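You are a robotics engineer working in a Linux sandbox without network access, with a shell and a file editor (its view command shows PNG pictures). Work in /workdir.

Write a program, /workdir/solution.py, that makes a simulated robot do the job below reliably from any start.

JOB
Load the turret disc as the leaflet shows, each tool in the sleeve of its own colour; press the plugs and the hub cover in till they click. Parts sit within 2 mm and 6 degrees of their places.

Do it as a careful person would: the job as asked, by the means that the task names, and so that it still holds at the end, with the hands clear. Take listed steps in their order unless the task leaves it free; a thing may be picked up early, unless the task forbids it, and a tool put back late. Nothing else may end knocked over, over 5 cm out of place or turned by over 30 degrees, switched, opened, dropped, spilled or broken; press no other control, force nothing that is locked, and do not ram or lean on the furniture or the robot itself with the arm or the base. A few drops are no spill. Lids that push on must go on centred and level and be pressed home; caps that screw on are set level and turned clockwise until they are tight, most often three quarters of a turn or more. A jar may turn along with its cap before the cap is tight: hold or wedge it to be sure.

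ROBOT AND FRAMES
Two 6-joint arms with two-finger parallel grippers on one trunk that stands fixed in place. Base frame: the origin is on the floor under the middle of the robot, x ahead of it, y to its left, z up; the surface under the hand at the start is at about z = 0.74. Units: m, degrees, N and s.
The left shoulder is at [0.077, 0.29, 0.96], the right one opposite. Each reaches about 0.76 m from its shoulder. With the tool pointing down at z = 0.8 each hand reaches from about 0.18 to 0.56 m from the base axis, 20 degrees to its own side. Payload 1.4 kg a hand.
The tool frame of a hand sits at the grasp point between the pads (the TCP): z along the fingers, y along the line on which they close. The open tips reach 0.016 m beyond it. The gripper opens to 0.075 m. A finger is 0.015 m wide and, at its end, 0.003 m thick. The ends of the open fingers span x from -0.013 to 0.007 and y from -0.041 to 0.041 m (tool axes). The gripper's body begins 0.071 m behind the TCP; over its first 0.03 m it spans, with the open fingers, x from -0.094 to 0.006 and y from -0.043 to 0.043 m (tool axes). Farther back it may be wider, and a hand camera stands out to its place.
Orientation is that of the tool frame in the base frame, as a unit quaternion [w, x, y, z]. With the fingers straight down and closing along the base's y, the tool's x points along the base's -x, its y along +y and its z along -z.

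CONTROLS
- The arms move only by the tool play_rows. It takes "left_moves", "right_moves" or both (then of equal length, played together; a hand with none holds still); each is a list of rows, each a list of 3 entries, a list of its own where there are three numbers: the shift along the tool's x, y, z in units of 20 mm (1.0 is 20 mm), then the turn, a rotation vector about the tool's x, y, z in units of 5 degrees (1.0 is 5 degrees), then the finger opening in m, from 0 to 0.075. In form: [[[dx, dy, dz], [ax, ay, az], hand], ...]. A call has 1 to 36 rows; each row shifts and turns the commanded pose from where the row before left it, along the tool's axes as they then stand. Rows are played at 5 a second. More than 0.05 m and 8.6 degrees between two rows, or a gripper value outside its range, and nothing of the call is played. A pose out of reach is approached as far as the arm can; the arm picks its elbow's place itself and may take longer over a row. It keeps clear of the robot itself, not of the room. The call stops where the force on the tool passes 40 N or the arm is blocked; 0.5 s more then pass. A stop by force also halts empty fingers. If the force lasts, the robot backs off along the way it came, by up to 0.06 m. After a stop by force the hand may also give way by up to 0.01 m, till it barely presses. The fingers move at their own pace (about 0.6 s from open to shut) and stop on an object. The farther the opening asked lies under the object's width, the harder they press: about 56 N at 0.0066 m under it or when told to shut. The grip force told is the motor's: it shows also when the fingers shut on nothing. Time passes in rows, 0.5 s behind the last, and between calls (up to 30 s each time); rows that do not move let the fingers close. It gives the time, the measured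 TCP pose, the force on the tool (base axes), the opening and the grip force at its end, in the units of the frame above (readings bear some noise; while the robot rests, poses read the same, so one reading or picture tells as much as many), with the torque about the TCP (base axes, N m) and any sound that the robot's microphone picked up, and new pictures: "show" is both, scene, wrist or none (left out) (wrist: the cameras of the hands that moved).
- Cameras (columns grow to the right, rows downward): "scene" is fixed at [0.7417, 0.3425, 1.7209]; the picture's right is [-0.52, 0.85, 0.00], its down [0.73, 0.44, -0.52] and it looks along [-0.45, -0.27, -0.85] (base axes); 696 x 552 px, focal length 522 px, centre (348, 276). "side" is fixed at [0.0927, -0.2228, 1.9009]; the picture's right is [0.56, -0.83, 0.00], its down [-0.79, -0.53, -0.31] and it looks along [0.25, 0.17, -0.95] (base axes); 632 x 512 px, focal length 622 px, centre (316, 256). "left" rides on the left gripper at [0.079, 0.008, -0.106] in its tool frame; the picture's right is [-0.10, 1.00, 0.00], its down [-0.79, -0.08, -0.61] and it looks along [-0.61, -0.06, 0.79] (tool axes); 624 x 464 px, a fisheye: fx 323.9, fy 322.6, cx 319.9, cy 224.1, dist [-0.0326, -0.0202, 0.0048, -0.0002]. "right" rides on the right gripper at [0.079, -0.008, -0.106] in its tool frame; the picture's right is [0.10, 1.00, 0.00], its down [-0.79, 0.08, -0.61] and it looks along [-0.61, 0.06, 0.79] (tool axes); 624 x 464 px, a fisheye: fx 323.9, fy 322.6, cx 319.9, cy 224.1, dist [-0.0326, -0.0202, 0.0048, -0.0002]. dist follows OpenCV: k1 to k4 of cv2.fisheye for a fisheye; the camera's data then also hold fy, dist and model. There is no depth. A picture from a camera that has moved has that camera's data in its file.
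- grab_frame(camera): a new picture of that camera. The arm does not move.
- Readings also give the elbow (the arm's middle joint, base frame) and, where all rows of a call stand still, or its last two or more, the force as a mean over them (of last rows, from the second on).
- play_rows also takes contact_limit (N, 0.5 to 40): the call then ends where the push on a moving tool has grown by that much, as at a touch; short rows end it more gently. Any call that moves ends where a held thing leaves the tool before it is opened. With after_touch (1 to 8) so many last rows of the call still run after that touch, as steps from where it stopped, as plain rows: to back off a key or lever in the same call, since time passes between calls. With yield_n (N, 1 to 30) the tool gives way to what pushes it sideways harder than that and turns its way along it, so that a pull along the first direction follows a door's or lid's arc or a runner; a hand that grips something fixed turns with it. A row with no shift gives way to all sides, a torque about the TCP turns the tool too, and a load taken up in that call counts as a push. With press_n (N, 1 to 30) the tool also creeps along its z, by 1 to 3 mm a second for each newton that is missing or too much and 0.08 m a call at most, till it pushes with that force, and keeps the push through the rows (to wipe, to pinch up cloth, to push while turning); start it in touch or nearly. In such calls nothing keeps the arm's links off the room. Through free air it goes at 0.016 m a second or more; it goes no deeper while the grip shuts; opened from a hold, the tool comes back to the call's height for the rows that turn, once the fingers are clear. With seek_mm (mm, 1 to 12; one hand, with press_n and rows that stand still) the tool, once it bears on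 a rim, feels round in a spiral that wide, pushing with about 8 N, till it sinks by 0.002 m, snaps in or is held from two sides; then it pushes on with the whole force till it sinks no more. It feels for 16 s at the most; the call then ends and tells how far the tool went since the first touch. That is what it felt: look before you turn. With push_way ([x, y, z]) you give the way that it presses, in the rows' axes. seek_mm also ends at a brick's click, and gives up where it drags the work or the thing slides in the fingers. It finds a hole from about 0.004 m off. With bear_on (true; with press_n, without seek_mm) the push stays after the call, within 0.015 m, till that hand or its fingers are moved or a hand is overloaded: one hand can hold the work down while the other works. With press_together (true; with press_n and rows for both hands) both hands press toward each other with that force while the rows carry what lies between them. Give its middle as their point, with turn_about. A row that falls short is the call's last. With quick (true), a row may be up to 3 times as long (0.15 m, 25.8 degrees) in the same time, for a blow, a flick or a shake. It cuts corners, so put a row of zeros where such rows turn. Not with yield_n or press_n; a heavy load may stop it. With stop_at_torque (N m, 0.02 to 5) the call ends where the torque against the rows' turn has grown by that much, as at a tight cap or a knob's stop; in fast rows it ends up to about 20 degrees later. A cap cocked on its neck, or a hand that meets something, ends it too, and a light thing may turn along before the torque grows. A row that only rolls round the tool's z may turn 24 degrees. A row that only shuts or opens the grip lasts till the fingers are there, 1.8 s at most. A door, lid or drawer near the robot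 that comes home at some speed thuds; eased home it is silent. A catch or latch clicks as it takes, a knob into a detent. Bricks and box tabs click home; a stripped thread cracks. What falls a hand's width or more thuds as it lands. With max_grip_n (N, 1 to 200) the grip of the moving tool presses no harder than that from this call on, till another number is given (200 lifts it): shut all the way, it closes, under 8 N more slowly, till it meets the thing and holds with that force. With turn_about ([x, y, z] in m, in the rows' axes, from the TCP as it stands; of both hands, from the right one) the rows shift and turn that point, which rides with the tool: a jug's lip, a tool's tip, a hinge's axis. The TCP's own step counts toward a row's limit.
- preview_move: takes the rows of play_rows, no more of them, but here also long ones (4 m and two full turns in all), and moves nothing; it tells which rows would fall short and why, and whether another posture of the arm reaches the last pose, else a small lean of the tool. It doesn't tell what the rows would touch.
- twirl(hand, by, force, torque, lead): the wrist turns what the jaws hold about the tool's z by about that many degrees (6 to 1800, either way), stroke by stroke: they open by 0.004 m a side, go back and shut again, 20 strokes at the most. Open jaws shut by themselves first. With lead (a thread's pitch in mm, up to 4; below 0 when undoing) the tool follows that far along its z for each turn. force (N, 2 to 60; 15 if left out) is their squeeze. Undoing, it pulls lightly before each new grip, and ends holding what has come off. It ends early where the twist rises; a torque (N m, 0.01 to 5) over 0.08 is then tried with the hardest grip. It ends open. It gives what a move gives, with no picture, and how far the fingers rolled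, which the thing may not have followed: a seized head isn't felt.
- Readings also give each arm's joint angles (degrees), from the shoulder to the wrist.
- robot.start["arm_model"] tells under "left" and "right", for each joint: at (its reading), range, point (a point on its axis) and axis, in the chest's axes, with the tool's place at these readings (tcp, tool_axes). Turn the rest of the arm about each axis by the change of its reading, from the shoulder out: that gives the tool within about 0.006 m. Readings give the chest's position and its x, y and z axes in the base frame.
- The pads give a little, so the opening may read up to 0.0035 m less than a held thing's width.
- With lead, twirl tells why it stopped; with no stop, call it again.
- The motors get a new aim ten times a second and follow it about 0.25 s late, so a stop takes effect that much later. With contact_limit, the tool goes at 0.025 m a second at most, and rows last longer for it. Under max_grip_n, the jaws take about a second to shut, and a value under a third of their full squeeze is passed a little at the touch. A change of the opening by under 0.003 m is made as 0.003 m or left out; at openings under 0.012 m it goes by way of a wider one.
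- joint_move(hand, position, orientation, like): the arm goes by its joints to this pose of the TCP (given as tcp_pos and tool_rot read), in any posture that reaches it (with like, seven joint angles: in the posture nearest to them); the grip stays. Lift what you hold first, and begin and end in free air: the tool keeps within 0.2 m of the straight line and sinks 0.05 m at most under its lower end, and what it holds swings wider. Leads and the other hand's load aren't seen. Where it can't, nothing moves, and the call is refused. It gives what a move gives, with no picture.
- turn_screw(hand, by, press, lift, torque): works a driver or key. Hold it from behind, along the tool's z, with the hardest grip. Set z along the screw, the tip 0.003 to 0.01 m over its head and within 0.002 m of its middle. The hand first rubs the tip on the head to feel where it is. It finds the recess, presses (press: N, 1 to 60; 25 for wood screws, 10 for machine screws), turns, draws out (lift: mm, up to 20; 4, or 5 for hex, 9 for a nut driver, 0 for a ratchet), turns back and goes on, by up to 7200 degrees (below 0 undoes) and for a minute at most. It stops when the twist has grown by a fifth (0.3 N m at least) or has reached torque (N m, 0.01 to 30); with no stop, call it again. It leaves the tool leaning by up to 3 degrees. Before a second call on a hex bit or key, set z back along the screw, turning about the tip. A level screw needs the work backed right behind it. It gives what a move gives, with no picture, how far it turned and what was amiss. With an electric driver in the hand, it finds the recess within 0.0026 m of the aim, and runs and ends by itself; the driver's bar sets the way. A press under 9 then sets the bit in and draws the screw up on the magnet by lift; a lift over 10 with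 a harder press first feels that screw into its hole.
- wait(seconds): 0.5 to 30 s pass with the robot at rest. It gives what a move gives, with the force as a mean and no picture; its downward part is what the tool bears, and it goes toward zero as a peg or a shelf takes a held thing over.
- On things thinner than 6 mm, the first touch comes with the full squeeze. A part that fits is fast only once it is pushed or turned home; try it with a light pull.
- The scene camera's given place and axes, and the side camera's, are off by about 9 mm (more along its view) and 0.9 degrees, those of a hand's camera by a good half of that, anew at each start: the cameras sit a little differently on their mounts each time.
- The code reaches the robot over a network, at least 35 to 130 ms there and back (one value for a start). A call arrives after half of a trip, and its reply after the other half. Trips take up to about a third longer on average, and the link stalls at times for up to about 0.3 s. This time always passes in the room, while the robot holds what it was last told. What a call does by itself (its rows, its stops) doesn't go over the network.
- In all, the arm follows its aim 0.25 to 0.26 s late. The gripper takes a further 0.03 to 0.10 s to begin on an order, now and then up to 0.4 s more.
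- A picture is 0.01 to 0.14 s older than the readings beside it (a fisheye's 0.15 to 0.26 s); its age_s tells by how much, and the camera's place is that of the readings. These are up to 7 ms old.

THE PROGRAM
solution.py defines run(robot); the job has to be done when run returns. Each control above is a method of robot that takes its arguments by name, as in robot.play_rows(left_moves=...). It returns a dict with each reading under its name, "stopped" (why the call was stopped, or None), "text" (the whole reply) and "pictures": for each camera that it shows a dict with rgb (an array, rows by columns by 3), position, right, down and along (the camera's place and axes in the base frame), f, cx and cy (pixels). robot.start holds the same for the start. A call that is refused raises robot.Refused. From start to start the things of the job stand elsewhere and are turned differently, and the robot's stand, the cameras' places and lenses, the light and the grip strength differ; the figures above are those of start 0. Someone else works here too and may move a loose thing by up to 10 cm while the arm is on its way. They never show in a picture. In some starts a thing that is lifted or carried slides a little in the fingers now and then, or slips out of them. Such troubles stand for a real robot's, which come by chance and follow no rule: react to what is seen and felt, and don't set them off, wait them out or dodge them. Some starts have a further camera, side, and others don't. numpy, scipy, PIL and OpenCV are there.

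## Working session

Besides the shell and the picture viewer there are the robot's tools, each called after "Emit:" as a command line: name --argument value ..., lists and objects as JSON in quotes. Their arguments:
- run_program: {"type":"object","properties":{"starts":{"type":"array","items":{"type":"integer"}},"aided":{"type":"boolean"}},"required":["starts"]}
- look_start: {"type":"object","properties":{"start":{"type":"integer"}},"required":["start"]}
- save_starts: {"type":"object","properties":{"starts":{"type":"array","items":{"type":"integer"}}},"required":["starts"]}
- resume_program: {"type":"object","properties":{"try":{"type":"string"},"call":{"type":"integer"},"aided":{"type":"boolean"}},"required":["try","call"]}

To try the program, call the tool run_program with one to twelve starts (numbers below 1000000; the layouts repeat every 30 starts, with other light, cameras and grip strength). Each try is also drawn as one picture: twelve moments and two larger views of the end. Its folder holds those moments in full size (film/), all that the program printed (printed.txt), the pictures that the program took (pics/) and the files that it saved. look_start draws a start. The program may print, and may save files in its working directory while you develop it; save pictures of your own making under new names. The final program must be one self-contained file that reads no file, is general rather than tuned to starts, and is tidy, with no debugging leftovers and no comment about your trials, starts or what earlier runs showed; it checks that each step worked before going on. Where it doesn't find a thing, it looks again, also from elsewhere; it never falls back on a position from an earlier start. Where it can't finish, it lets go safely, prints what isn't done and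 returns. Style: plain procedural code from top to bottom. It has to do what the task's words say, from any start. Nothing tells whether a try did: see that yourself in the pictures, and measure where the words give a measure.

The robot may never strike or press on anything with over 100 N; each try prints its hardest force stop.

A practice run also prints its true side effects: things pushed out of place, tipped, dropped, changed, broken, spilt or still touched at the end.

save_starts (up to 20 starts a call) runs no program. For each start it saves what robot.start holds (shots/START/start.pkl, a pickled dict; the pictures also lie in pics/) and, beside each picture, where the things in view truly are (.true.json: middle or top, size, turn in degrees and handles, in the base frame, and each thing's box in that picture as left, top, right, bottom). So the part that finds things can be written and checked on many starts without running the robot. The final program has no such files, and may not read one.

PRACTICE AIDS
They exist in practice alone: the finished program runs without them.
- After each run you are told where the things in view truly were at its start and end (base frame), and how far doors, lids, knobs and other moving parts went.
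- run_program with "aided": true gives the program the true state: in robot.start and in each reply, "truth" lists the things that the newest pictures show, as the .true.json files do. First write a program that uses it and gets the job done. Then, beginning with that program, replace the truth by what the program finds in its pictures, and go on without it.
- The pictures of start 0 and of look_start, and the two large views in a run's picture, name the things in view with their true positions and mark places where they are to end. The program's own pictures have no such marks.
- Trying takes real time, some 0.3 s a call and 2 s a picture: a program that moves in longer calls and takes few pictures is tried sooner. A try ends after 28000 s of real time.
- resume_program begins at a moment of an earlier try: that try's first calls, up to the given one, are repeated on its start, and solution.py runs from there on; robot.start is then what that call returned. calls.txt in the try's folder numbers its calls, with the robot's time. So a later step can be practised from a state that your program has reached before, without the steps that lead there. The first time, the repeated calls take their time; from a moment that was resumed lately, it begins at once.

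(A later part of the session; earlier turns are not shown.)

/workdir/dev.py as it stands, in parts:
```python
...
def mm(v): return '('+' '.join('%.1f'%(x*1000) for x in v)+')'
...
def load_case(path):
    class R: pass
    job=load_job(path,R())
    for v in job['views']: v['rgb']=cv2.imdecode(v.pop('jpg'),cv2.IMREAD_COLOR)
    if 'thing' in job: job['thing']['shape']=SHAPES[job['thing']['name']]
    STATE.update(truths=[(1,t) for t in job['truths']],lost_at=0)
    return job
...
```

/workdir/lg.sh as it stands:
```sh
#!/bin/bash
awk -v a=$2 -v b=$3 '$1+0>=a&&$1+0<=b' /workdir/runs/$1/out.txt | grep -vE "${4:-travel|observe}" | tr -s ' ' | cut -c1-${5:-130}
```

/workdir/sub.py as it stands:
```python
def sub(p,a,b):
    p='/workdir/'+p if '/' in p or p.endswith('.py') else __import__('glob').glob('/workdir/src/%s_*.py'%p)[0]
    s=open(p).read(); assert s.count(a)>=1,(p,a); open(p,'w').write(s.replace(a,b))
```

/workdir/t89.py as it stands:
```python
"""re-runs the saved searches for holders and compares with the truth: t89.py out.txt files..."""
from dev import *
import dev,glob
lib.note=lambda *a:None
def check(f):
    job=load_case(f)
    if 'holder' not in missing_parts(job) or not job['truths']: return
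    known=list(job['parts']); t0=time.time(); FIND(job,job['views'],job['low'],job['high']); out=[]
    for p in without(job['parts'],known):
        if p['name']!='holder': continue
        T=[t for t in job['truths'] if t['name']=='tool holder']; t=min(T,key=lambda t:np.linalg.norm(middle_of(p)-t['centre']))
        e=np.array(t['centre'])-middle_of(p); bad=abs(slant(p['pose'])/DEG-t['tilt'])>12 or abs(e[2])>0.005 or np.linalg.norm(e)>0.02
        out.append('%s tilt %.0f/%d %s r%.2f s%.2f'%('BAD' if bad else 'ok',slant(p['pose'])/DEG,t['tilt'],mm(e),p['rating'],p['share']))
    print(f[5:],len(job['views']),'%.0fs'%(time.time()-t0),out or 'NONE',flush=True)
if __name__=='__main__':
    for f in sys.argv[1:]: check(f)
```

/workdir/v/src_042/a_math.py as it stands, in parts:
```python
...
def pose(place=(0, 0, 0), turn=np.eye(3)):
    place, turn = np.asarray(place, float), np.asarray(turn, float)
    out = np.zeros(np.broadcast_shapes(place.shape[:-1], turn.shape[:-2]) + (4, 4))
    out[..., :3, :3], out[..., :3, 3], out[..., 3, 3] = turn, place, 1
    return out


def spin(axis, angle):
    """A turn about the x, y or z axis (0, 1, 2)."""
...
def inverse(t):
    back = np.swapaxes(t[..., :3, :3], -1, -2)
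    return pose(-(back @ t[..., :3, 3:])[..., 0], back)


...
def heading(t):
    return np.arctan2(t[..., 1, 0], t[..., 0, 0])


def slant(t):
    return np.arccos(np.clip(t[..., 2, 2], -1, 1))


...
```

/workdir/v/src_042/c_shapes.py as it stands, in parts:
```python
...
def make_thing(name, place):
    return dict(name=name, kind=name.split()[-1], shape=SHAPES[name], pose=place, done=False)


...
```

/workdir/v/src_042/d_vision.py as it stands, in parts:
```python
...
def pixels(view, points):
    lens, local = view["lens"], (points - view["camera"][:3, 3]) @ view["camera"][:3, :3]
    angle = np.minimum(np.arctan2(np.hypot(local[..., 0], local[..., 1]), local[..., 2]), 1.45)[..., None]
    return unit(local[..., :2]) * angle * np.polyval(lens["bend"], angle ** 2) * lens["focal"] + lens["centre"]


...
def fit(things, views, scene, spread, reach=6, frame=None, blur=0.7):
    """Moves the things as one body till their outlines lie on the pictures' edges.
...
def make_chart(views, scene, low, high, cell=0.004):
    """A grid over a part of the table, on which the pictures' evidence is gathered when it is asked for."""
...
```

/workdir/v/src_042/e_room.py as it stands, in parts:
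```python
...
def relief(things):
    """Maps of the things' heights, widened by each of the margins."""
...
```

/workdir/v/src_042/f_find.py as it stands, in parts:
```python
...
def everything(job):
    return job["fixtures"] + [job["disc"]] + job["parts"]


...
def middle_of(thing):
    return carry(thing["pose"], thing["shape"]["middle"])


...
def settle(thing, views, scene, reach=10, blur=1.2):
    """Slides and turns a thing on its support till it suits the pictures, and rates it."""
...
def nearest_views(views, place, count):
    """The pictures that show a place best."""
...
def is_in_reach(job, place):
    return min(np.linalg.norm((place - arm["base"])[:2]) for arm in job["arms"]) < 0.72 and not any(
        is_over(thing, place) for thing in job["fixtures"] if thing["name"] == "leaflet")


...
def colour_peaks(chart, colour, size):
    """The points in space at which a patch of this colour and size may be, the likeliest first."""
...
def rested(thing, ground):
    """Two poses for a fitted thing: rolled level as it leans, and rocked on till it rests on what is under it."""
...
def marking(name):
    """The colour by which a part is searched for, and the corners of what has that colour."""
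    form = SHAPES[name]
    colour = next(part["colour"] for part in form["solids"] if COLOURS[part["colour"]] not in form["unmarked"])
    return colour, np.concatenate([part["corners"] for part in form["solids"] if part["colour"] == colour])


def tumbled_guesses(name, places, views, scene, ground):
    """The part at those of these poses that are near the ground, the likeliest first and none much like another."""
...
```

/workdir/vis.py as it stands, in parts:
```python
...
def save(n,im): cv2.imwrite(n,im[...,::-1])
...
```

```bash
cd /workdir && ./lg.sh 042_start169 307 353 | head -50; echo ------; ./lg.sh 042_start172 351 389 | head -40; echo -----; ./lg.sh 042_start174 284 353 | head -70
```

```text
 307 seated? (-0.1 0.5 0.2) [-0.2 -0.3 0.2] 0.75 0.46
 307 STEP 9 white sleeve 4 sim 581 real 701 cpu 67
 311 PLAN white sleeve 4 right c3.2 lean26 j456 -47,-2,0>-63,0,5 gap8 at (493.6 -702.1 740.0)
 312 confirm white sleeve (0.0 -0.0 -0.0) 0.87 0.76
 313 confirm white sleeve (-0.0 -0.0 -0.0) 0.85 0.69
 317 down (2.2 0.1 4.7)
 320 shut (-2.8 1.4 -6.5) width 47.9
 323 PLAN white sleeve 4 right c3.2 lean26 j456 -47,5,15>-64,0,4 gap8 at (493.6 -702.2 740.0)
 325 confirm white sleeve (-0.0 -0.0 -0.0) 0.87 0.79
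 326 confirm white sleeve (-0.0 -0.0 -0.0) 0.88 0.73
 330 down (-0.2 1.6 -2.2)
 334 shut (-1.4 2.0 -2.2) width 31.2
 337 grip (-1.3 -0.0 0.4) [1.1 0.0 -0.5] 0.60 
 339 grip (-1.1 -0.1 -0.0) [0.6 0.5 -0.3] 0.56 
 343 dip (-0.2 -0.0 1.2) (1.5 1.0 -9.7)
 344 slide (2.2 1.1 5.4)
 346 slide (2.7 0.8 2.2)
 348 slide (3.4 -0.7 2.1)
 353 seated? (0.2 -0.4 -0.1) [0.1 0.6 0.0] 0.65 0.71
 353 STEP 10 green sleeve 3 sim 663 real 769 cpu 69
------
 351 seated? (-0.5 0.1 -0.4) [0.3 -0.5 0.0] 0.77 0.88
 351 STEP 11 blue sleeve 1 sim 679 real 722 cpu 61
 353 PLAN blue sleeve 1 right c2.8 lean26 j456 -48,5,13>-64,-3,-5 gap8 at (570.3 -15.7 740.0)
 355 confirm blue sleeve (-0.3 -0.1 -0.0) 0.70 0.78
 356 confirm blue sleeve (0.2 0.2 -0.0) 0.71 0.74
 358 down (-1.1 0.3 -0.9)
 361 shut (-2.8 -2.4 -7.7) width 47.5
 364 PLAN blue sleeve 1 right c3.1 lean26 j456 -49,0,0>-65,-1,-4 gap8 at (570.2 -15.6 740.0)
 366 confirm blue sleeve (-0.2 -0.1 -0.0) 0.72 0.77
 367 confirm blue sleeve (0.6 0.6 -0.0) 0.76 0.74
 371 down (-1.1 0.2 1.8)
 375 shut (-0.4 0.2 -1.6) width 31.0
 378 grip (-0.8 0.3 0.8) [0.6 -0.5 -0.2] 0.93 
 380 grip (-0.6 0.4 0.3) [0.6 -0.3 -0.2] 0.98 
 384 dip (-0.3 -1.1 2.7) (1.5 2.1 -3.5)
 385 push (-1.6 -1.7 -24.3)
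 386 slide (1.6 0.7 0.4)
 389 seated? (0.3 -0.1 -0.2) [-0.1 0.2 0.0] 0.77 0.89
 389 STEP 12 orange sleeve 6 sim 735 real 768 cpu 63
-----
 284 seated? (-0.3 0.0 -1.5) [-0.1 -1.4 0.6] 0.77 0.64
 284 STEP 9 white sleeve 4 sim 567 real 665 cpu 52
 286 PLAN white sleeve 4 left c3.9 lean32 j456 -61,6,12>-69,-4,-4 gap8 at (400.0 -201.9 740.0)
 288 confirm white sleeve (0.1 -0.3 -0.0) 0.64 0.75
 289 confirm white sleeve (0.3 -0.3 -0.0) 0.63 0.68
 290 down (-1.8 1.8 -5.6)
 293 shut (1.4 -2.7 7.9) width 48.0
 296 PLAN white sleeve 4 left c4.1 lean32 j456 -57,-10,-15>-68,-4,-4 gap8 at (400.4 -202.5 740.0)
 298 confirm white sleeve (-0.2 0.3 -0.0) 0.54 0.76
 299 confirm white sleeve (-0.1 0.3 -0.0) 0.43 0.71
 301 down (-0.1 1.0 -0.1)
 302 shut (-0.7 1.2 -0.5) width 31.0
 305 grip (-0.7 -0.7 0.7) [-0.1 -0.6 0.1] 0.62 
 307 grip (-0.7 -0.7 0.7) [-0.1 -0.4 0.0] 0.65 
 311 dip (0.7 0.3 2.2) (1.6 -0.5 -5.6)
 312 slide (1.5 -0.7 0.4)
 315 seated? (0.3 -0.2 -0.2) [0.4 -0.2 -0.0] 0.62 0.68
 315 STEP 10 green sleeve 3 sim 616 real 703 cpu 53
 317 PLAN green sleeve 3 left c6.8 lean26 j456 -47,18,45>-56,0,1 gap8 at (604.8 171.2 740.0)
 320 confirm green sleeve (0.4 0.0 -0.0) 0.63 0.83
 321 confirm green sleeve HIDDEN
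 323 down (0.1 1.3 -1.2)
 326 shut (1.4 0.4 6.4) width 48.0
 329 PLAN green sleeve 3 left c13.6 lean26 j456 -52,13,30>-54,0,1 gap8 at (605.2 171.2 740.0)
 331 confirm green sleeve (-0.1 0.0 0.0) 0.64 0.80
 332 confirm green sleeve HIDDEN
 336 down (2.4 -0.7 6.0)
 340 shut (1.7 1.2 4.4) width 30.7
 343 grip (-2.2 -0.8 1.8) [-0.3 -0.6 0.1] 0.90 
 345 grip (-1.9 -0.8 1.5) [-0.5 -0.4 0.2] 0.90 
 349 dip (1.2 0.4 4.8) (0.8 -1.0 -7.9)
 350 slide (1.5 -1.7 -1.0)
 353 seated? (-0.1 0.2 -0.2) [0.0 -0.1 0.0] 0.72 0.82
 353 STEP 11 blue sleeve 1 sim 669 real 744 cpu 55
```

```bash
cd /workdir && export OMP_NUM_THREADS=1 OPENBLAS_NUM_THREADS=1 && cat > /tmp/p1.py <<'EOF'
from sub import sub
sub('f', 'ON_CHAMFER = spin(2, np.arange(24) * 15 * DEG) @ spin(1, np.pi / 2) @ spin(2, 135 * DEG)',
 '''ON_CHAMFER = spin(2, np.arange(24) * 15 * DEG) @ spin(1, np.pi / 2) @ spin(2, 135 * DEG)
ON_EDGE = TUMBLES[9:-9] @ spin(2, np.pi / 4)''')
sub('f', '''((TUMBLES, anchor, 9), (TUMBLES, form["middle"], 9), (ON_CHAMFER, anchor, 3))[:2 + (name == "holder")]''',
 '''((TUMBLES, anchor, 9), (TUMBLES, form["middle"], 9), (ON_CHAMFER, anchor, 3), (ON_EDGE, anchor, 6))[:2 + 2 * (name == "holder")]''')
EOF
PYTHONPATH=. python /tmp/p1.py && time python t89.py runs/039_start202/find_02*.pkl runs/039_start202/find_03[0-8]*.pkl; cat src/c_shapes.py | sed -n 1,168p
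```

```text
039_start202/find_0220.pkl 5 19s ['BAD tilt 180/65 (8.9 0.1 -12.1) r1.20 s0.52']
039_start202/find_0224.pkl 8 21s NONE
039_start202/find_0288.pkl 5 16s ['BAD tilt 143/90 (17.7 -3.5 -12.7) r1.20 s0.51']
039_start202/find_0292.pkl 8 7s ['ok tilt 90/90 (-0.3 8.8 -0.5) r1.36 s0.73']
039_start202/find_0302.pkl 5 17s ['BAD tilt 180/65 (8.2 0.5 -12.1) r1.20 s0.52']
039_start202/find_0306.pkl 8 20s NONE
039_start202/find_0322.pkl 23 29s NONE
039_start202/find_0327.pkl 26 8s NONE
039_start202/find_0331.pkl 29 2s NONE
039_start202/find_0336.pkl 32 14s NONE
039_start202/find_0342.pkl 35 8s NONE
039_start202/find_0347.pkl 38 5s NONE
039_start202/find_0364.pkl 5 17s ['BAD tilt 164/65 (9.8 2.8 -21.2) r1.35 s0.68', 'BAD tilt 152/90 (15.1 -4.7 -12.7) r1.18 s0.52']
039_start202/find_0367.pkl 8 18s NONE
039_start202/find_0383.pkl 23 35s ['ok tilt 90/90 (-0.8 8.3 -0.3) r1.35 s0.78']
039_start202/find_0388.pkl 26 8s ['ok tilt 90/90 (-0.7 8.3 -0.6) r1.40 s0.75']


# ---------------------------------------------------------------- shapes (sizes in mm, origin at the foot)

TABLE = 0.74
# Red, green and blue once the wood is balanced, then the spreads of saturation, hue and brightness.
PALETTE = dict(any=(95, 90, 82, 0, 0.35, 0.8), wood=(128, 104, 75, 0.12, 0.025, 0.4), grey=(118, 119, 120, 0, 0.025, 0.25),
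               steel=(86, 81, 69, 1.0, 0.09, 0.45), dark=(45, 44, 43, 0, 0.045, 0.36), black=(20, 20, 21, 0, 0.06, 0.5),
               red=(140, 50, 44, 0.25, 0.07, 0.4), blue=(48, 84, 155, 0.22, 0.06, 0.4), green=(50, 122, 65, 0.2, 0.05, 0.4),
               white=(165, 162, 156, 0.6, 0.025, 0.28), orange=(155, 78, 29, 0.25, 0.07, 0.4), yellow=(155, 127, 28, 0.22, 0.04, 0.4),
               gold=(130, 100, 36, 0.3, 0.05, 0.45), rack=(70, 105, 77, 0.12, 0.035, 0.35), paper=(168, 165, 158, 0, 0.04, 0.35),
               cream=(140, 133, 120, 0.6, 0.025, 0.33), fluted=(42, 41, 41, 0, 0.045, 0.4))
COLOURS = tuple(PALETTE)
# The colours of the disc's stations, counterclockwise from the pointer. Yellow ones take plugs.
LABELS = ("red", "blue", "yellow", "green", "white", "yellow", "orange", "yellow")
STATIONS = pose([0, 0, 0.06]) @ spin(2, np.pi + np.arange(8) * np.pi / 4) @ pose([0.085, 0, 0])
# The kinds of part in the leaflet's order, and how high a seated one's foot is over the disc's face (m).
SEAT_HEIGHTS = dict(cover=-0.008, plug=-0.012, holder=-0.036, sleeve=0.008, tool=0.0065)
# The tools by the colour of their bands, with the widths of their shanks; and where the racks have sockets.
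SHANKS = dict(white=16, orange=20, green=14, red=10, blue=12)
SOCKETS = dict(holder=("holder rack", [(x, y, 6) for x in (-36.3, 36.3) for y in (-74.5, 0, 74.5)]),
               sleeve=("tool rack", [(-29, y, 12) for y in range(-110, 110, 54)]),
               tool=("tool rack", [(31, y, 4) for y in range(-110, 110, 54)]))


def solid(colour, corners, spacing=3.0):
    """A convex solid: its planes, and short pieces of its edges with the two faces that meet there."""
    hull = ConvexHull(np.array(corners) / 1000)
    facet, corner = np.nonzero(hull.neighbors > np.arange(len(hull.neighbors))[:, None])
    faces = hull.equations[np.stack([facet, hull.neighbors[facet, corner]], 1), :3]
    a, b = (hull.points[hull.simplices[facet, (corner + k) % 3]] for k in (1, 2))
    count = np.maximum(1, np.round(np.linalg.norm(b - a, axis=1) * 1000 / spacing)).astype(int)
    count *= (faces[:, 0] * faces[:, 1]).sum(1) < 0.99999
    edge = np.repeat(np.arange(len(count)), count)
    piece = (b - a)[edge] / count[edge, None]
    middle = (hull.min_bound + hull.max_bound) / 2
    return dict(colour=COLOURS.index(colour), corners=hull.points, planes=np.unique(hull.equations.round(7), axis=0),
                middle=middle, radius=np.linalg.norm(hull.points - middle, axis=1).max(), volume=hull.volume,
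                points=a[edge] + piece * (np.arange(len(edge)) - (np.cumsum(count) - count)[edge] + 0.5)[:, None],
                pieces=piece, faces=faces[edge])


def turned(colour, *profile, at=(0, 0)):
    """A round solid from pairs of diameter and height."""
    sides = 32 if profile[0][0] > 18 else 16
    return solid(colour, np.concatenate([ring(sides) * across / 2 * (1 + 3.3 / sides ** 2) + [*at, z] for across, z in profile]))


def rod(colour, across, low, high, at=(0, 0)):
    return turned(colour, (across, low), (across, high), at=at)


def prism(colour, outline, low, high, spacing=3.0):
    return solid(colour, [(x, y, z) for x, y, *_ in outline for z in (low, high)], spacing)


def block(colour, x, y, z, spacing=3.0):
    return prism(colour, [(a, b) for a in x for b in y], *z, spacing)


def dot(colour, across, z, at=(0, 0)):
    return rod(colour, across, z - 0.5, z + 0.05, at)


def shape(*solids, unmarked=("any", "steel", "black")):
    """Solids that belong together. The unmarked colours are left out when the shape is searched for."""
    whole = {key: np.concatenate([s[key] for s in solids]) for key in ("corners", "points", "pieces", "faces")}
    middle = (whole["corners"].min(0) + whole["corners"].max(0)) / 2
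    return dict(whole, solids=solids, middle=middle, radius=np.linalg.norm(whole["corners"] - middle, axis=1).max(),
                unmarked=unmarked, area=sum(s["radius"] ** 2 * 2 for s in solids if COLOURS[s["colour"]] not in unmarked),
                balance=np.average([s["middle"] for s in solids], 0, [s["volume"] for s in solids]),
                middles=np.array([s["middle"] for s in solids]), radii=np.array([s["radius"] for s in solids]))


def make_shapes():
    """The shapes of the things on the table, by name."""
    shapes = {}
    places, outline = STATIONS[:, :2, 3] * 1000, ring(8, np.pi / 8) * 127.3
    shapes["disc"] = shape(
        prism("steel", outline, 18, 59.9, 6), prism("grey", outline, 59.5, 60, 6), rod("dark", 150, 0, 18), dot("any", 40.7, 60),
        *[block(colour, (x - 8.6, x + 9.3), (y - 8.4, y + 8.4), (59.5, 60.9)) for colour, (x, y) in zip(LABELS, places * 47 / 85)],
        *[dot("black", 20.2, 60, at) for at in places], *[dot("black", 6, 60, at) for at in places * 1.2],
        unmarked=("any", "steel", "black", "grey", "dark"))
    shapes["table"] = shape(block("wood", (-232, 472), (-650, 650), (-30, 0), 500))
    shapes["platform"] = shape(block("dark", (-200, 165), (-430, 430), (60, 120), 10),
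                               *[rod("dark", 100, 120, 260, (60, y)) for y in (-300, 300)])
    shapes["pointer"] = shape(prism("orange", [(-123, 0), (-149.8, 14.4), (-149.8, -14.4)], 0, 52),
                              block("dark", (-140, -70), (-14, 14), (0, 4)))
    shapes["tool rack"] = shape(block("rack", (-56, 56), (-131, 131), (0, 28), 8),
                                *[dot("any", 26, 28, at[:2]) for at in SOCKETS["sleeve"][1]],
                                *[dot("any", 18, 28, at[:2]) for at in SOCKETS["tool"][1]])
    shapes["holder rack"] = shape(block("rack", (-67.7, 67.7), (-107.7, 107.7), (0, 42), 8),
                                  *[dot("black", 21, 42, at[:2]) for at in SOCKETS["holder"][1]])
    sheet = [(x + back, y, z) for x, z in ((0, 3), (151, 263)) for y in (-210, 210) for back in (0, 3)]
    shapes["leaflet"] = shape(solid("paper", sheet, 10))
    shapes["cover"] = shape(rod("dark", 39.5, 0, 8), turned("dark", (54, 8), (54, 20), (50, 22)))
    shapes["plug"] = shape(rod("yellow", 20, 0, 12), rod("yellow", 41.8, 12, 15), turned("yellow", (22, 15), (22, 25.5), (19, 27)))
    shapes["holder"] = shape(
        rod("steel", 20, 0, 36), rod("steel", 5.5, 30, 36, (17, 0)), dot("black", 26, 70),
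        prism("dark", [(x, y * side) for x, y in ((21.9, 21.9), (-12.5, 21.9), (-21.9, 12.5)) for side in (1, -1)], 36, 70),
        dot("gold", 6.3, 70, (17, 16.7)), dot("gold", 6.3, 70, (17, -16.7)), unmarked=("steel", "black", "gold"))
    heads = dict(white=[rod("steel", 16, 58, 64), turned("fluted", (24, 64), (27.8, 71), (1, 85))],
                 orange=[rod("steel", 20, 58, 62), turned("gold", (27.5, 62), (27.5, 74.5), (24.5, 76))],
                 green=[rod("steel", 14.2, 58, 99)],
                 red=[turned("steel", (10, 58), (10, 79), (1, 85.5))],
                 blue=[rod("steel", 12, 58, 61.5), turned("gold", (11.3, 61.5), (11.3, 104), (1, 107.5))])
    for colour, shank in SHANKS.items():
        shapes[colour + " sleeve"] = shape(rod("steel", 24.6, 0, 26), rod(colour, 31.8, 26, 36), dot("any", shank + 0.5, 36))
        band = rod("cream" if colour == "white" else colour, shank + 0.2, 44, 58)
        shapes[colour + " tool"] = shape(rod("steel", shank, 0, 44), band, *heads[colour])
    return shapes


def make_finger(side):
    """A finger in the tool's axes, with its pad at y = 0."""
    tip = [(6.3, 0, 15.8), (6.3, 3.1, 15.8), (-3.8, 0, 15.1), (-3.8, 3.1, 15.1), (-9.6, 0, 10.4)]
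    waist = [(6.3, 0, -10.2), (6.3, 7.6, -10.2), (-26.2, 0.35, -10.2), (-26.2, 4, -10.2)]
    root = [(6.3, 0, -58.2), (6.3, 27.4, -58.2), (-88.7, 8.4, -58.2), (-88.7, 25, -58.2)]
    return shape(solid("dark", np.array(tip + waist) * [1, side, 1], 1.5), solid("dark", np.array(waist + root) * [1, side, 1]),
                 block("dark", (-90, 6.3), (0, 28 * side), (-72, -58), 50))


SHAPES = make_shapes()
FINGERS = {side: make_finger(side) for side in (1, -1)}
PALM = shape(block("dark", (-94, 7), (-48, 48), (-101, -58), 20), rod("dark", 62, -195, -101, (-44, 0)))


def make_thing(name, place):
    return dict(name=name, kind=name.split()[-1], shape=SHAPES[name], pose=place, done=False)


def without(things, absent):
    return [thing for thing in things if not any(thing is each for each in absent)]


def room_round(disc):
    """What stands fixed: the table that bears the disc, the robot's platform and the disc's pointer."""
    return [make_thing("table", disc), make_thing("platform", pose([0, 0, TABLE])), make_thing("pointer", disc)]


def gripper(tool, width):
    return [dict(name="finger", shape=FINGERS[side], pose=tool @ pose([0, side * width / 2, 0])) for side in (1, -1)] + [
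        dict(name="palm", shape=PALM, pose=tool)]


def toward(rays, offsets, radii):
    """For each ray and ball, whether the ray meets it."""
    return rays @ offsets.T > np.where((offsets ** 2).sum(-1) > radii ** 2, np.sqrt(np.abs((offsets ** 2).sum(-1) - radii ** 2)), -9)


def trace(eye, rays, things):
    """For rays from one point: how far they go, the colour they meet and the index of the thing."""
    nearness, colour, owner = np.full(len(rays), 0.1), np.zeros(len(rays), int), np.full(len(rays), -1)
    middles = np.array([carry(thing["pose"], thing["shape"]["middle"]) for thing in things])
    meets = toward(rays, middles - eye, np.array([thing["shape"]["radius"] for thing in things]))
    for k in np.nonzero(meets.any(0))[0]:
        form, place, chosen = things[k]["shape"], things[k]["pose"], np.nonzero(meets[:, k])[0]
        start, ways = (eye - place[:3, 3]) @ place[:3, :3], rays[chosen] @ place[:3, :3]
        near = toward(ways, form["middles"] - start, form["radii"])
        for j in np.nonzero(near.any(0))[0]:
            planes, index = form["solids"][j]["planes"], chosen[near[:, j]]
            outside = planes[:, :3] @ start + planes[:, 3]
            if outside.max() > 0:
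                crossing = -(planes[:, :3] / (outside[:, None] + 1e-12)) @ ways[near[:, j]].T
                enter = crossing[outside > 0].min(0)
                hit = enter > np.maximum(crossing[outside <= 0].max(0), nearness[index])
                nearness[index[hit]], colour[index[hit]], owner[index[hit]] = enter[hit], form["solids"][j]["colour"], k
    return 1 / nearness, colour, owner
real	4m5.563s
user	4m4.818s
sys	0m0.596s
```

```bash
cd /workdir && export OMP_NUM_THREADS=1 OPENBLAS_NUM_THREADS=1 && cat > t90.py <<'EOF'
from dev import *
import dev
job=load_case(sys.argv[1])
for t in job['truths']:
    if t['name']=='tool holder': print({k:v for k,v in t.items() if k!='box'})
T=[t for t in job['truths'] if t['name']=='tool holder' and t['tilt']>20][0]
c=np.array(T['centre'])
tiles=[]
for v in nearest_views(job['views'],c,6):
    p=pixels(v,c); d=np.linalg.norm(c-v['camera'][:3,3]); r=int(max(25,0.07*330/d))
    im=cv2.getRectSubPix(np.clip(v['rgb']*1.5,0,255).astype(np.uint8),(2*r,2*r),(float(p[0]),float(p[1])))
    tiles.append(cv2.resize(im,(400,400),interpolation=cv2.INTER_CUBIC))
while len(tiles)<6: tiles.append(tiles[0]*0)
from PIL import Image
Image.fromarray(np.vstack([np.hstack(tiles[:3]),np.hstack(tiles[3:])])).save('v/m.png')
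EOF
python t90.py runs/039_start202/find_0224.pkl
```

```text
{'name': 'tool holder', 'centre': [0.293, 0.286, 0.775], 'size': [0.044, 0.044, 0.07], 'yaw': 80.0, 'tilt': 0, 'foot_top_z': [0.74, 0.81]}
{'name': 'tool holder', 'centre': [0.515, 0.1, 0.799], 'size': [0.044, 0.044, 0.07], 'yaw': 0.0, 'tilt': 0, 'foot_top_z': [0.764, 0.834]}
{'name': 'tool holder', 'centre': [0.388, 0.25, 0.763], 'size': [0.044, 0.044, 0.07], 'yaw': 28.0, 'tilt': 65, 'foot_top_z': [0.721, 0.805]}
{'name': 'tool holder', 'centre': [0.269, 0.387, 0.775], 'size': [0.044, 0.044, 0.07], 'yaw': 173.0, 'tilt': 0, 'foot_top_z': [0.74, 0.81]}
{'name': 'tool holder', 'centre': [0.609, 0.471, 0.775], 'size': [0.044, 0.044, 0.07], 'yaw': 94.0, 'tilt': 0, 'foot_top_z': [0.74, 0.81]}
{'name': 'tool holder', 'centre': [0.293, 0.286, 0.775], 'size': [0.044, 0.044, 0.07], 'yaw': 80.0, 'tilt': 0, 'foot_top_z': [0.74, 0.81]}
{'name': 'tool holder', 'centre': [0.515, 0.1, 0.799], 'size': [0.044, 0.044, 0.07], 'yaw': 0.0, 'tilt': 0, 'foot_top_z': [0.764, 0.834]}
{'name': 'tool holder', 'centre': [0.388, 0.25, 0.763], 'size': [0.044, 0.044, 0.07], 'yaw': 28.0, 'tilt': 65, 'foot_top_z': [0.721, 0.805]}
{'name': 'tool holder', 'centre': [0.269, 0.387, 0.775], 'size': [0.044, 0.044, 0.07], 'yaw': 173.0, 'tilt': 0, 'foot_top_z': [0.74, 0.81]}
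{'name': 'tool holder', 'centre': [0.609, 0.471, 0.775], 'size': [0.044, 0.044, 0.07], 'yaw': 94.0, 'tilt': 0, 'foot_top_z': [0.74, 0.81]}
{'name': 'tool holder', 'centre': [0.293, 0.286, 0.775], 'size': [0.044, 0.044, 0.07], 'yaw': 80.0, 'tilt': 0, 'foot_top_z': [0.74, 0.81]}
{'name': 'tool holder', 'centre': [0.515, 0.1, 0.799], 'size': [0.044, 0.044, 0.07], 'yaw': 0.0, 'tilt': 0, 'foot_top_z': [0.764, 0.834]}
{'name': 'tool holder', 'centre': [0.388, 0.25, 0.763], 'size': [0.044, 0.044, 0.07], 'yaw': 28.0, 'tilt': 65, 'foot_top_z': [0.721, 0.805]}
{'name': 'tool holder', 'centre': [0.269, 0.387, 0.775], 'size': [0.044, 0.044, 0.07], 'yaw': 173.0, 'tilt': 0, 'foot_top_z': [0.74, 0.81]}
{'name': 'tool holder', 'centre': [0.609, 0.471, 0.775], 'size': [0.044, 0.044, 0.07], 'yaw': 94.0, 'tilt': 0, 'foot_top_z': [0.74, 0.81]}
{'name': 'tool holder', 'centre': [0.293, 0.286, 0.775], 'size': [0.044, 0.044, 0.07], 'yaw': 80.0, 'tilt': 0, 'foot_top_z': [0.74, 0.81]}
{'name': 'tool holder', 'centre': [0.515, 0.1, 0.799], 'size': [0.044, 0.044, 0.07], 'yaw': 0.0, 'tilt': 0, 'foot_top_z': [0.764, 0.834]}
{'name': 'tool holder', 'centre': [0.388, 0.25, 0.763], 'size': [0.044, 0.044, 0.07], 'yaw': 28.0, 'tilt': 65, 'foot_top_z': [0.721, 0.805]}
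{'name': 'tool holder', 'centre': [0.269, 0.387, 0.775], 'size': [0.044, 0.044, 0.07], 'yaw': 173.0, 'tilt': 0, 'foot_top_z': [0.74, 0.81]}
{'name': 'tool holder', 'centre': [0.609, 0.471, 0.775], 'size': [0.044, 0.044, 0.07], 'yaw': 94.0, 'tilt': 0, 'foot_top_z': [0.74, 0.81]}
{'name': 'tool holder', 'centre': [0.293, 0.286, 0.775], 'size': [0.044, 0.044, 0.07], 'yaw': 80.0, 'tilt': 0, 'foot_top_z': [0.74, 0.81]}
{'name': 'tool holder', 'centre': [0.515, 0.1, 0.799], 'size': [0.044, 0.044, 0.07], 'yaw': 0.0, 'tilt': 0, 'foot_top_z': [0.764, 0.834]}
{'name': 'tool holder', 'centre': [0.388, 0.25, 0.763], 'size': [0.044, 0.044, 0.07], 'yaw': 28.0, 'tilt': 65, 'foot_top_z': [0.721, 0.805]}
{'name': 'tool holder', 'centre': [0.269, 0.387, 0.775], 'size': [0.044, 0.044, 0.07], 'yaw': 173.0, 'tilt': 0, 'foot_top_z': [0.74, 0.81]}
{'name': 'tool holder', 'centre': [0.609, 0.471, 0.775], 'size': [0.044, 0.044, 0.07], 'yaw': 94.0, 'tilt': 0, 'foot_top_z': [0.74, 0.81]}
{'name': 'tool holder', 'centre': [0.293, 0.286, 0.775], 'size': [0.044, 0.044, 0.07], 'yaw': 80.0, 'tilt': 0, 'foot_top_z': [0.74, 0.81]}
{'name': 'tool holder', 'centre': [0.515, 0.1, 0.799], 'size': [0.044, 0.044, 0.07], 'yaw': 0.0, 'tilt': 0, 'foot_top_z': [0.764, 0.834]}
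{'name': 'tool holder', 'centre': [0.388, 0.25, 0.763], 'size': [0.044, 0.044, 0.07], 'yaw': 28.0, 'tilt': 65, 'foot_top_z': [0.721, 0.805]}
{'name': 'tool holder', 'centre': [0.269, 0.387, 0.775], 'size': [0.044, 0.044, 0.07], 'yaw': 173.0, 'tilt': 0, 'foot_top_z': [0.74, 0.81]}
{'name': 'tool holder', 'centre': [0.609, 0.471, 0.775], 'size': [0.044, 0.044, 0.07], 'yaw': 94.0, 'tilt': 0, 'foot_top_z': [0.74, 0.81]}
{'name': 'tool holder', 'centre': [0.293, 0.286, 0.775], 'size': [0.044, 0.044, 0.07], 'yaw': 80.0, 'tilt': 0, 'foot_top_z': [0.74, 0.81]}
{'name': 'tool holder', 'centre': [0.515, 0.1, 0.799], 'size': [0.044, 0.044, 0.07], 'yaw': 0.0, 'tilt': 0, 'foot_top_z': [0.764, 0.834]}
{'name': 'tool holder', 'centre': [0.388, 0.25, 0.763], 'size': [0.044, 0.044, 0.07], 'yaw': 28.0, 'tilt': 65, 'foot_top_z': [0.721, 0.805]}
{'name': 'tool holder', 'centre': [0.269, 0.387, 0.775], 'size': [0.044, 0.044, 0.07], 'yaw': 173.0, 'tilt': 0, 'foot_top_z': [0.74, 0.81]}
{'name': 'tool holder', 'centre': [0.609, 0.471, 0.775], 'size': [0.044, 0.044, 0.07], 'yaw': 94.0, 'tilt': 0, 'foot_top_z': [0.74, 0.81]}
{'name': 'tool holder', 'centre': [0.293, 0.286, 0.775], 'size': [0.044, 0.044, 0.07], 'yaw': 80.0, 'tilt': 0, 'foot_top_z': [0.74, 0.81]}
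{'name': 'tool holder', 'centre': [0.515, 0.1, 0.799], 'size': [0.044, 0.044, 0.07], 'yaw': 0.0, 'tilt': 0, 'foot_top_z': [0.764, 0.834]}
{'name': 'tool holder', 'centre': [0.388, 0.25, 0.763], 'size': [0.044, 0.044, 0.07], 'yaw': 28.0, 'tilt': 65, 'foot_top_z': [0.721, 0.805]}
{'name': 'tool holder', 'centre': [0.269, 0.387, 0.775], 'size': [0.044, 0.044, 0.07], 'yaw': 173.0, 'tilt': 0, 'foot_top_z': [0.74, 0.81]}
{'name': 'tool holder', 'centre': [0.609, 0.471, 0.775], 'size': [0.044, 0.044, 0.07], 'yaw': 94.0, 'tilt': 0, 'foot_top_z': [0.74, 0.81]}
```

View /workdir/v/m.png

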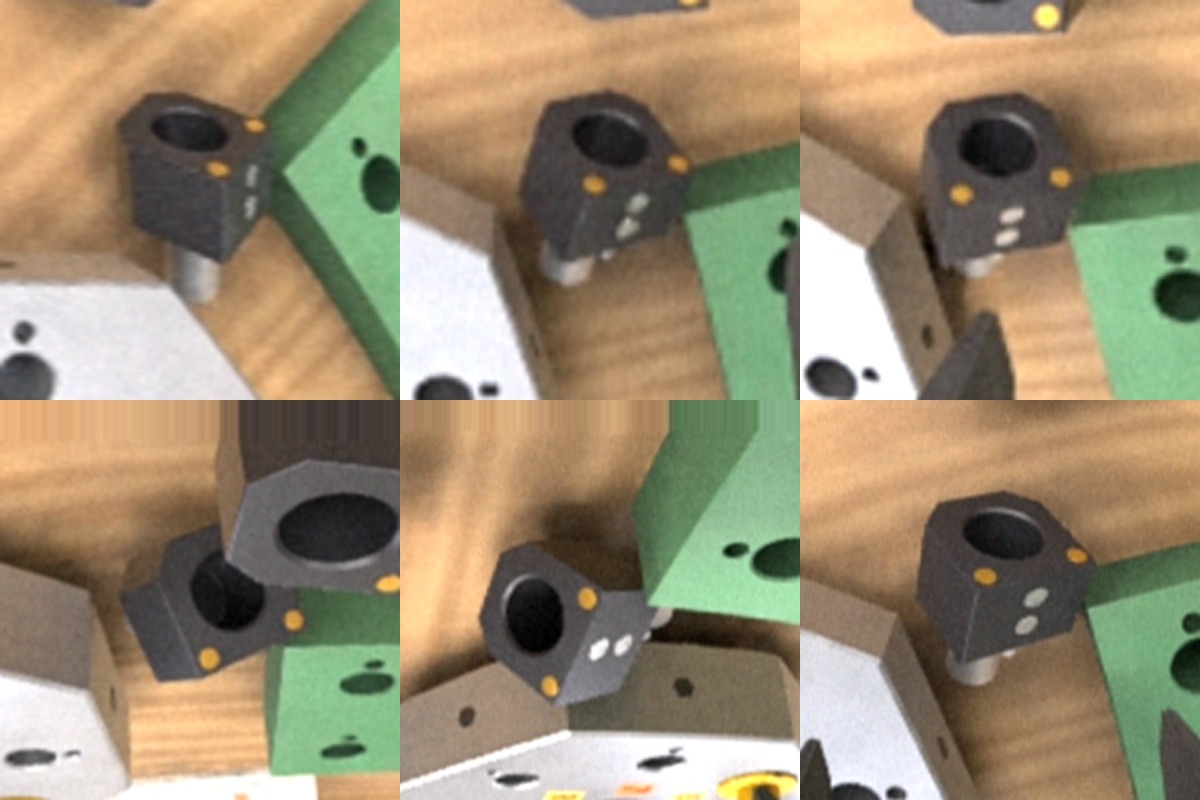

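```bash
cd /workdir && export OMP_NUM_THREADS=1 OPENBLAS_NUM_THREADS=1 && cat > t91.py <<'EOF'
from dev import *
import dev
job=load_case(sys.argv[1])
T=[t for t in job['truths'] if t['name']=='tool holder' and t['tilt']>20][0]
c=np.array(T['centre']); views=job['views']; name='holder'
chart=make_chart(views,everything(job),job['low'],job['high'])
colour,marked=marking(name)
peaks=[p for p in colour_peaks(chart,colour,np.ptp(marked[:,0])) if is_in_reach(job,p)]
print('peaks',[mm(p-c) for p in peaks[:5]])
peak=min(peaks,key=lambda p:np.linalg.norm(p-c))
form,scene,near=SHAPES[name],everything(job),nearest_views(views,peak,5)
ground=cv2.erode(relief(scene)[...,0],np.ones((3,3)))
anchor=(marked.min(0)+marked.max(0))/2
def desc(t):
    turn=t['pose'][:3,:3]; b=np.arctan2(turn[1,2],turn[0,2]); tilt=slant(t['pose'])
    roll=heading(inverse(spin(2,b)@spin(1,tilt))@t['pose'])
    return 'b%4.0f t%4.0f r%4.0f %s'%(b/DEG,tilt/DEG,roll/DEG,mm(middle_of(t)-c))
for k,(stances,point,count) in enumerate(((TUMBLES,anchor,9),(TUMBLES,form['middle'],9),(ON_CHAMFER,anchor,3),(ON_EDGE,anchor,6))):
    for thing in tumbled_guesses(name,pose(peak)@stances@pose(-point),near[-3:],scene,ground)[:count]:
        d0=desc(thing)
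        for reach in (18,6): r=fit([thing],near,scene,[0.008,0.008,0.004,0.2,0.2,0.2],reach,pose(middle_of(thing)),1.2)
        free=settle(dict(thing),near,scene)
        rs=[settle(make_thing(name,p),near,scene) for p in rested(thing,ground)]
        print(k,d0,'>',desc(thing),'free %.2f/%.2f'%(free['rating'],free['share']),' '.join('%.2f/%.2f'%(x['rating'],x['share']) for x in rs))
EOF
python t91.py runs/039_start202/find_0224.pkl; grep -n "def fit" -A48 src/d_vision.py
```

```text
peaks ['(-11.2 2.0 13.0)', '(40.8 -66.0 43.0)', '(-23.2 -86.0 43.0)']
0 b -90 t 110 r   0 (-11.2 18.9 9.5) > b -86 t 103 r -19 (-11.6 20.2 13.5) free 1.01/0.46 0.94/0.41 0.84/0.34
0 b-129 t 135 r   0 (-3.3 11.9 17.2) > b-144 t 122 r -14 (-0.5 10.2 18.0) free 0.92/0.45 0.87/0.42 0.81/0.38
0 b  51 t 135 r  -0 (-19.1 -8.0 17.2) > b  71 t 124 r  17 (-14.7 -10.7 18.5) free 0.97/0.53 0.84/0.45 0.60/0.35
0 b   0 t 135 r   0 (-23.9 2.0 17.2) > b  -7 t 137 r -10 (-23.7 4.5 21.6) free 0.94/0.41 0.96/0.40 0.83/0.37
0 b 180 t 135 r   0 (1.5 2.0 17.2) > b-163 t 143 r  38 (-3.0 7.9 26.6) free 1.03/0.52 1.06/0.54 0.82/0.38
0 b 180 t 158 r   0 (-4.5 2.0 17.6) > b 176 t 164 r  -1 (-8.1 2.1 24.5) free 0.98/0.45 0.98/0.45 0.88/0.40
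0 b  18 t 110 r   0 (-27.3 -3.2 9.5) > b  20 t 114 r  14 (-26.9 -2.0 14.2) free 0.86/0.40 0.83/0.36 0.68/0.33
0 b -77 t 135 r   0 (-14.0 14.4 17.2) > b -66 t 131 r   4 (-13.4 16.0 14.5) free 0.93/0.42 0.93/0.42 0.77/0.33
0 b-108 t  67 r  -0 (-6.1 17.7 -0.2) > b-109 t  57 r -15 (-6.0 17.0 1.1) free 0.95/0.55 0.86/0.48 0.73/0.38
1 b  45 t 158 r   0 (-11.2 2.0 17.6) > b  53 t 146 r  -2 (-15.0 -3.9 20.8) free 1.05/0.48 1.05/0.48 0.81/0.37
1 b -26 t 135 r  -0 (-11.2 2.0 17.2) > b -25 t 146 r   5 (-20.0 4.5 23.9) free 1.01/0.46 1.01/0.46 0.84/0.41
1 b -45 t 158 r   0 (-11.2 2.0 17.6) > b -54 t 157 r -21 (-15.2 6.4 24.1) free 0.96/0.43 0.96/0.43 0.85/0.41
1 b  26 t 135 r  -0 (-11.2 2.0 17.2) > b  33 t 144 r  12 (-17.2 -1.8 20.6) free 0.96/0.41 0.94/0.39 0.92/0.40
1 b   0 t  67 r   0 (-11.2 2.0 -0.2) > b  22 t  46 r -25 (-5.9 -6.6 -8.6) free 0.81/0.43 0.81/0.42 0.70/0.31
1 b-135 t 158 r  -0 (-11.2 2.0 17.6) > b-111 t 169 r  18 (-11.5 4.1 24.1) free 0.92/0.41 0.92/0.41 0.82/0.41
1 b -18 t 110 r  -0 (-11.2 2.0 9.5) > b -25 t 118 r -22 (-16.2 6.8 11.7) free 0.86/0.39 0.83/0.38 0.74/0.33
1 b 135 t 158 r   0 (-11.2 2.0 17.6) > b 160 t 163 r  38 (-4.7 3.9 22.4) free 0.92/0.43 0.92/0.43 0.76/0.38
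1 b -77 t 135 r   0 (-11.2 2.0 17.2) > b -82 t 153 r  -8 (-11.7 5.5 20.7) free 0.88/0.40 0.88/0.40 0.86/0.39
2 b -90 t  90 r 135 (-11.2 19.9 1.3) > b -90 t  88 r 136 (-14.8 23.3 8.1) free 0.96/0.45 0.96/0.44 0.89/0.37
2 b -30 t  90 r 135 (-26.8 11.0 1.3) > b -31 t 114 r 146 (-26.9 11.2 14.6) free 1.05/0.54 1.00/0.50 0.85/0.39
2 b   0 t  90 r 135 (-29.2 2.0 1.3) > b -10 t  98 r 156 (-28.1 3.3 8.1) free 0.90/0.44 0.87/0.41 0.83/0.37
3 b -96 t  87 r  45 (-9.3 19.8 7.8) > b-102 t  84 r  54 (-11.5 15.9 2.9) free 0.90/0.43 0.92/0.42 0.90/0.39
3 b -72 t  87 r  45 (-16.8 19.0 7.8) > b -71 t  98 r  42 (-20.3 19.0 13.6) free 0.93/0.43 0.92/0.42 0.87/0.39
3 b  51 t 135 r  45 (-19.1 -8.0 22.9) > b  66 t 130 r  32 (-15.9 -9.9 19.5) free 0.95/0.49 0.89/0.44 0.63/0.33
3 b   0 t 135 r  45 (-23.9 2.0 22.9) > b  -8 t 137 r  44 (-22.5 2.5 18.6) free 0.91/0.38 0.91/0.38 0.78/0.37
3 b -90 t 110 r  45 (-11.2 18.9 17.5) > b -97 t 112 r  39 (-12.2 21.4 18.7) free 0.92/0.41 0.91/0.41 0.97/0.44
3 b-129 t 135 r  45 (-3.3 11.9 22.9) > b-148 t 138 r  53 (-3.3 12.3 25.4) free 1.03/0.55 1.01/0.53 0.85/0.41
93:def fit(things, views, scene, spread, reach=6, frame=None, blur=0.7):
94-    """Moves the things as one body till their outlines lie on the pictures' edges.
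95-
96-    spread: how far they may shift and turn in the frame's axes. Returns the share of the outline that was matched,
97-    the amount matched, and the pictures' information about those six figures."""
98-    frame, prior, moved = things[0]["pose"] if frame is None else frame, np.diag(1 / np.square(spread)), np.zeros(6)
99-    for width in (reach, max(3, 2 * blur), 2 + blur)[:3 if reach > 8 else 2]:
100-        found = [find_edges(view, things, without(scene + view["hand"], things), width) for view in views]
101-        if not any(found):
102-            return dict(share=0.0, amount=0.0, information=np.zeros((6, 6)))
103-        points, across, weights, offsets, scores = (np.concatenate(x) for x in zip(*filter(None, found)))
104-        across = across @ frame[:3, :3]
105-        rows, step = np.concatenate([across, np.cross(carry(inverse(frame), points), across)], 1), np.zeros(6)
106-        for soft in np.geomspace(width / 1.4, blur, 10):
107-            near = scores * np.exp(-0.5 * ((offsets - (rows @ step)[:, None]) / soft) ** 2)
108-            matched = weights * near.sum(1) / (near.sum(1) + 0.15)
109-            weighted = rows.T * matched / max(soft, 1) ** 2
110-            step = np.linalg.solve(weighted @ rows + prior, weighted @ ((near * offsets).sum(1) / (near.sum(1) + 1e-9)) - prior @ moved)
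111-        for thing in things:
112-            thing["pose"] = frame @ from_six(step) @ inverse(frame) @ thing["pose"]
113-        frame, moved = frame @ from_six(step), moved + step
114-    return dict(share=matched.sum() / weights.sum(), amount=matched.sum(), information=weighted @ rows)
115-
116-
117-def support(tints, colour, behind):
118-    """How much rather the tints are of this colour than of what would show without the thing, from -1 to 1."""
119-    other = likeness(tints, 0)
120-    odds = np.clip(np.log((likeness(tints, colour) + 0.1 * other) / (likeness(tints, behind) + 0.5 * other)) / 2, -1, 1)
121-    return np.where((behind == 0) | (behind == COLOURS.index("paper")), np.minimum(odds, 0.2), odds)
122-
123-
124-def agreement(thing, views, scene):
125-    """How well each of the thing's colours shows where it should be seen (-1 to 1), and the area seen in multiples of its own."""
126-    totals, areas = np.zeros((2, len(COLOURS)))
127-    for view in views:
128-        eye, rim = view["camera"][:3, 3], pixels(view, carry(thing["pose"], thing["shape"]["corners"]))
129-        low, high = np.maximum(rim.min(0), 0).astype(int), np.maximum(rim.max(0) + 1, 0).astype(int)
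130-        stride = int(1 + np.sqrt(np.prod(high - low)) / 50)
131-        box = slice(low[1], high[1], stride), slice(low[0], high[0], stride)
132-        valid = view["lens"]["valid"][box] > 0
133-        rays = view["lens"]["rays"][box][valid] @ view["camera"][:3, :3].T
134-        far, colour, owner = trace(eye, rays, [thing])
135-        behind_far, behind, _ = trace(eye, rays[owner == 0], without(scene + view["hand"], [thing]))
136-        in_front = behind_far > far[owner == 0]
137-        seen = np.nonzero(owner == 0)[0][in_front]
138-        weights = (np.minimum(far[seen], 0.3) * stride / view["lens"]["focal"][0]) ** 2
139-        votes = support(tint(view["rgb"][box][valid][seen] * view["lens"]["gain"]), colour[seen], behind[in_front])
140-        totals += np.bincount(colour[seen], weights * votes, len(COLOURS))
141-        areas += np.bincount(colour[seen], weights, len(COLOURS))
```

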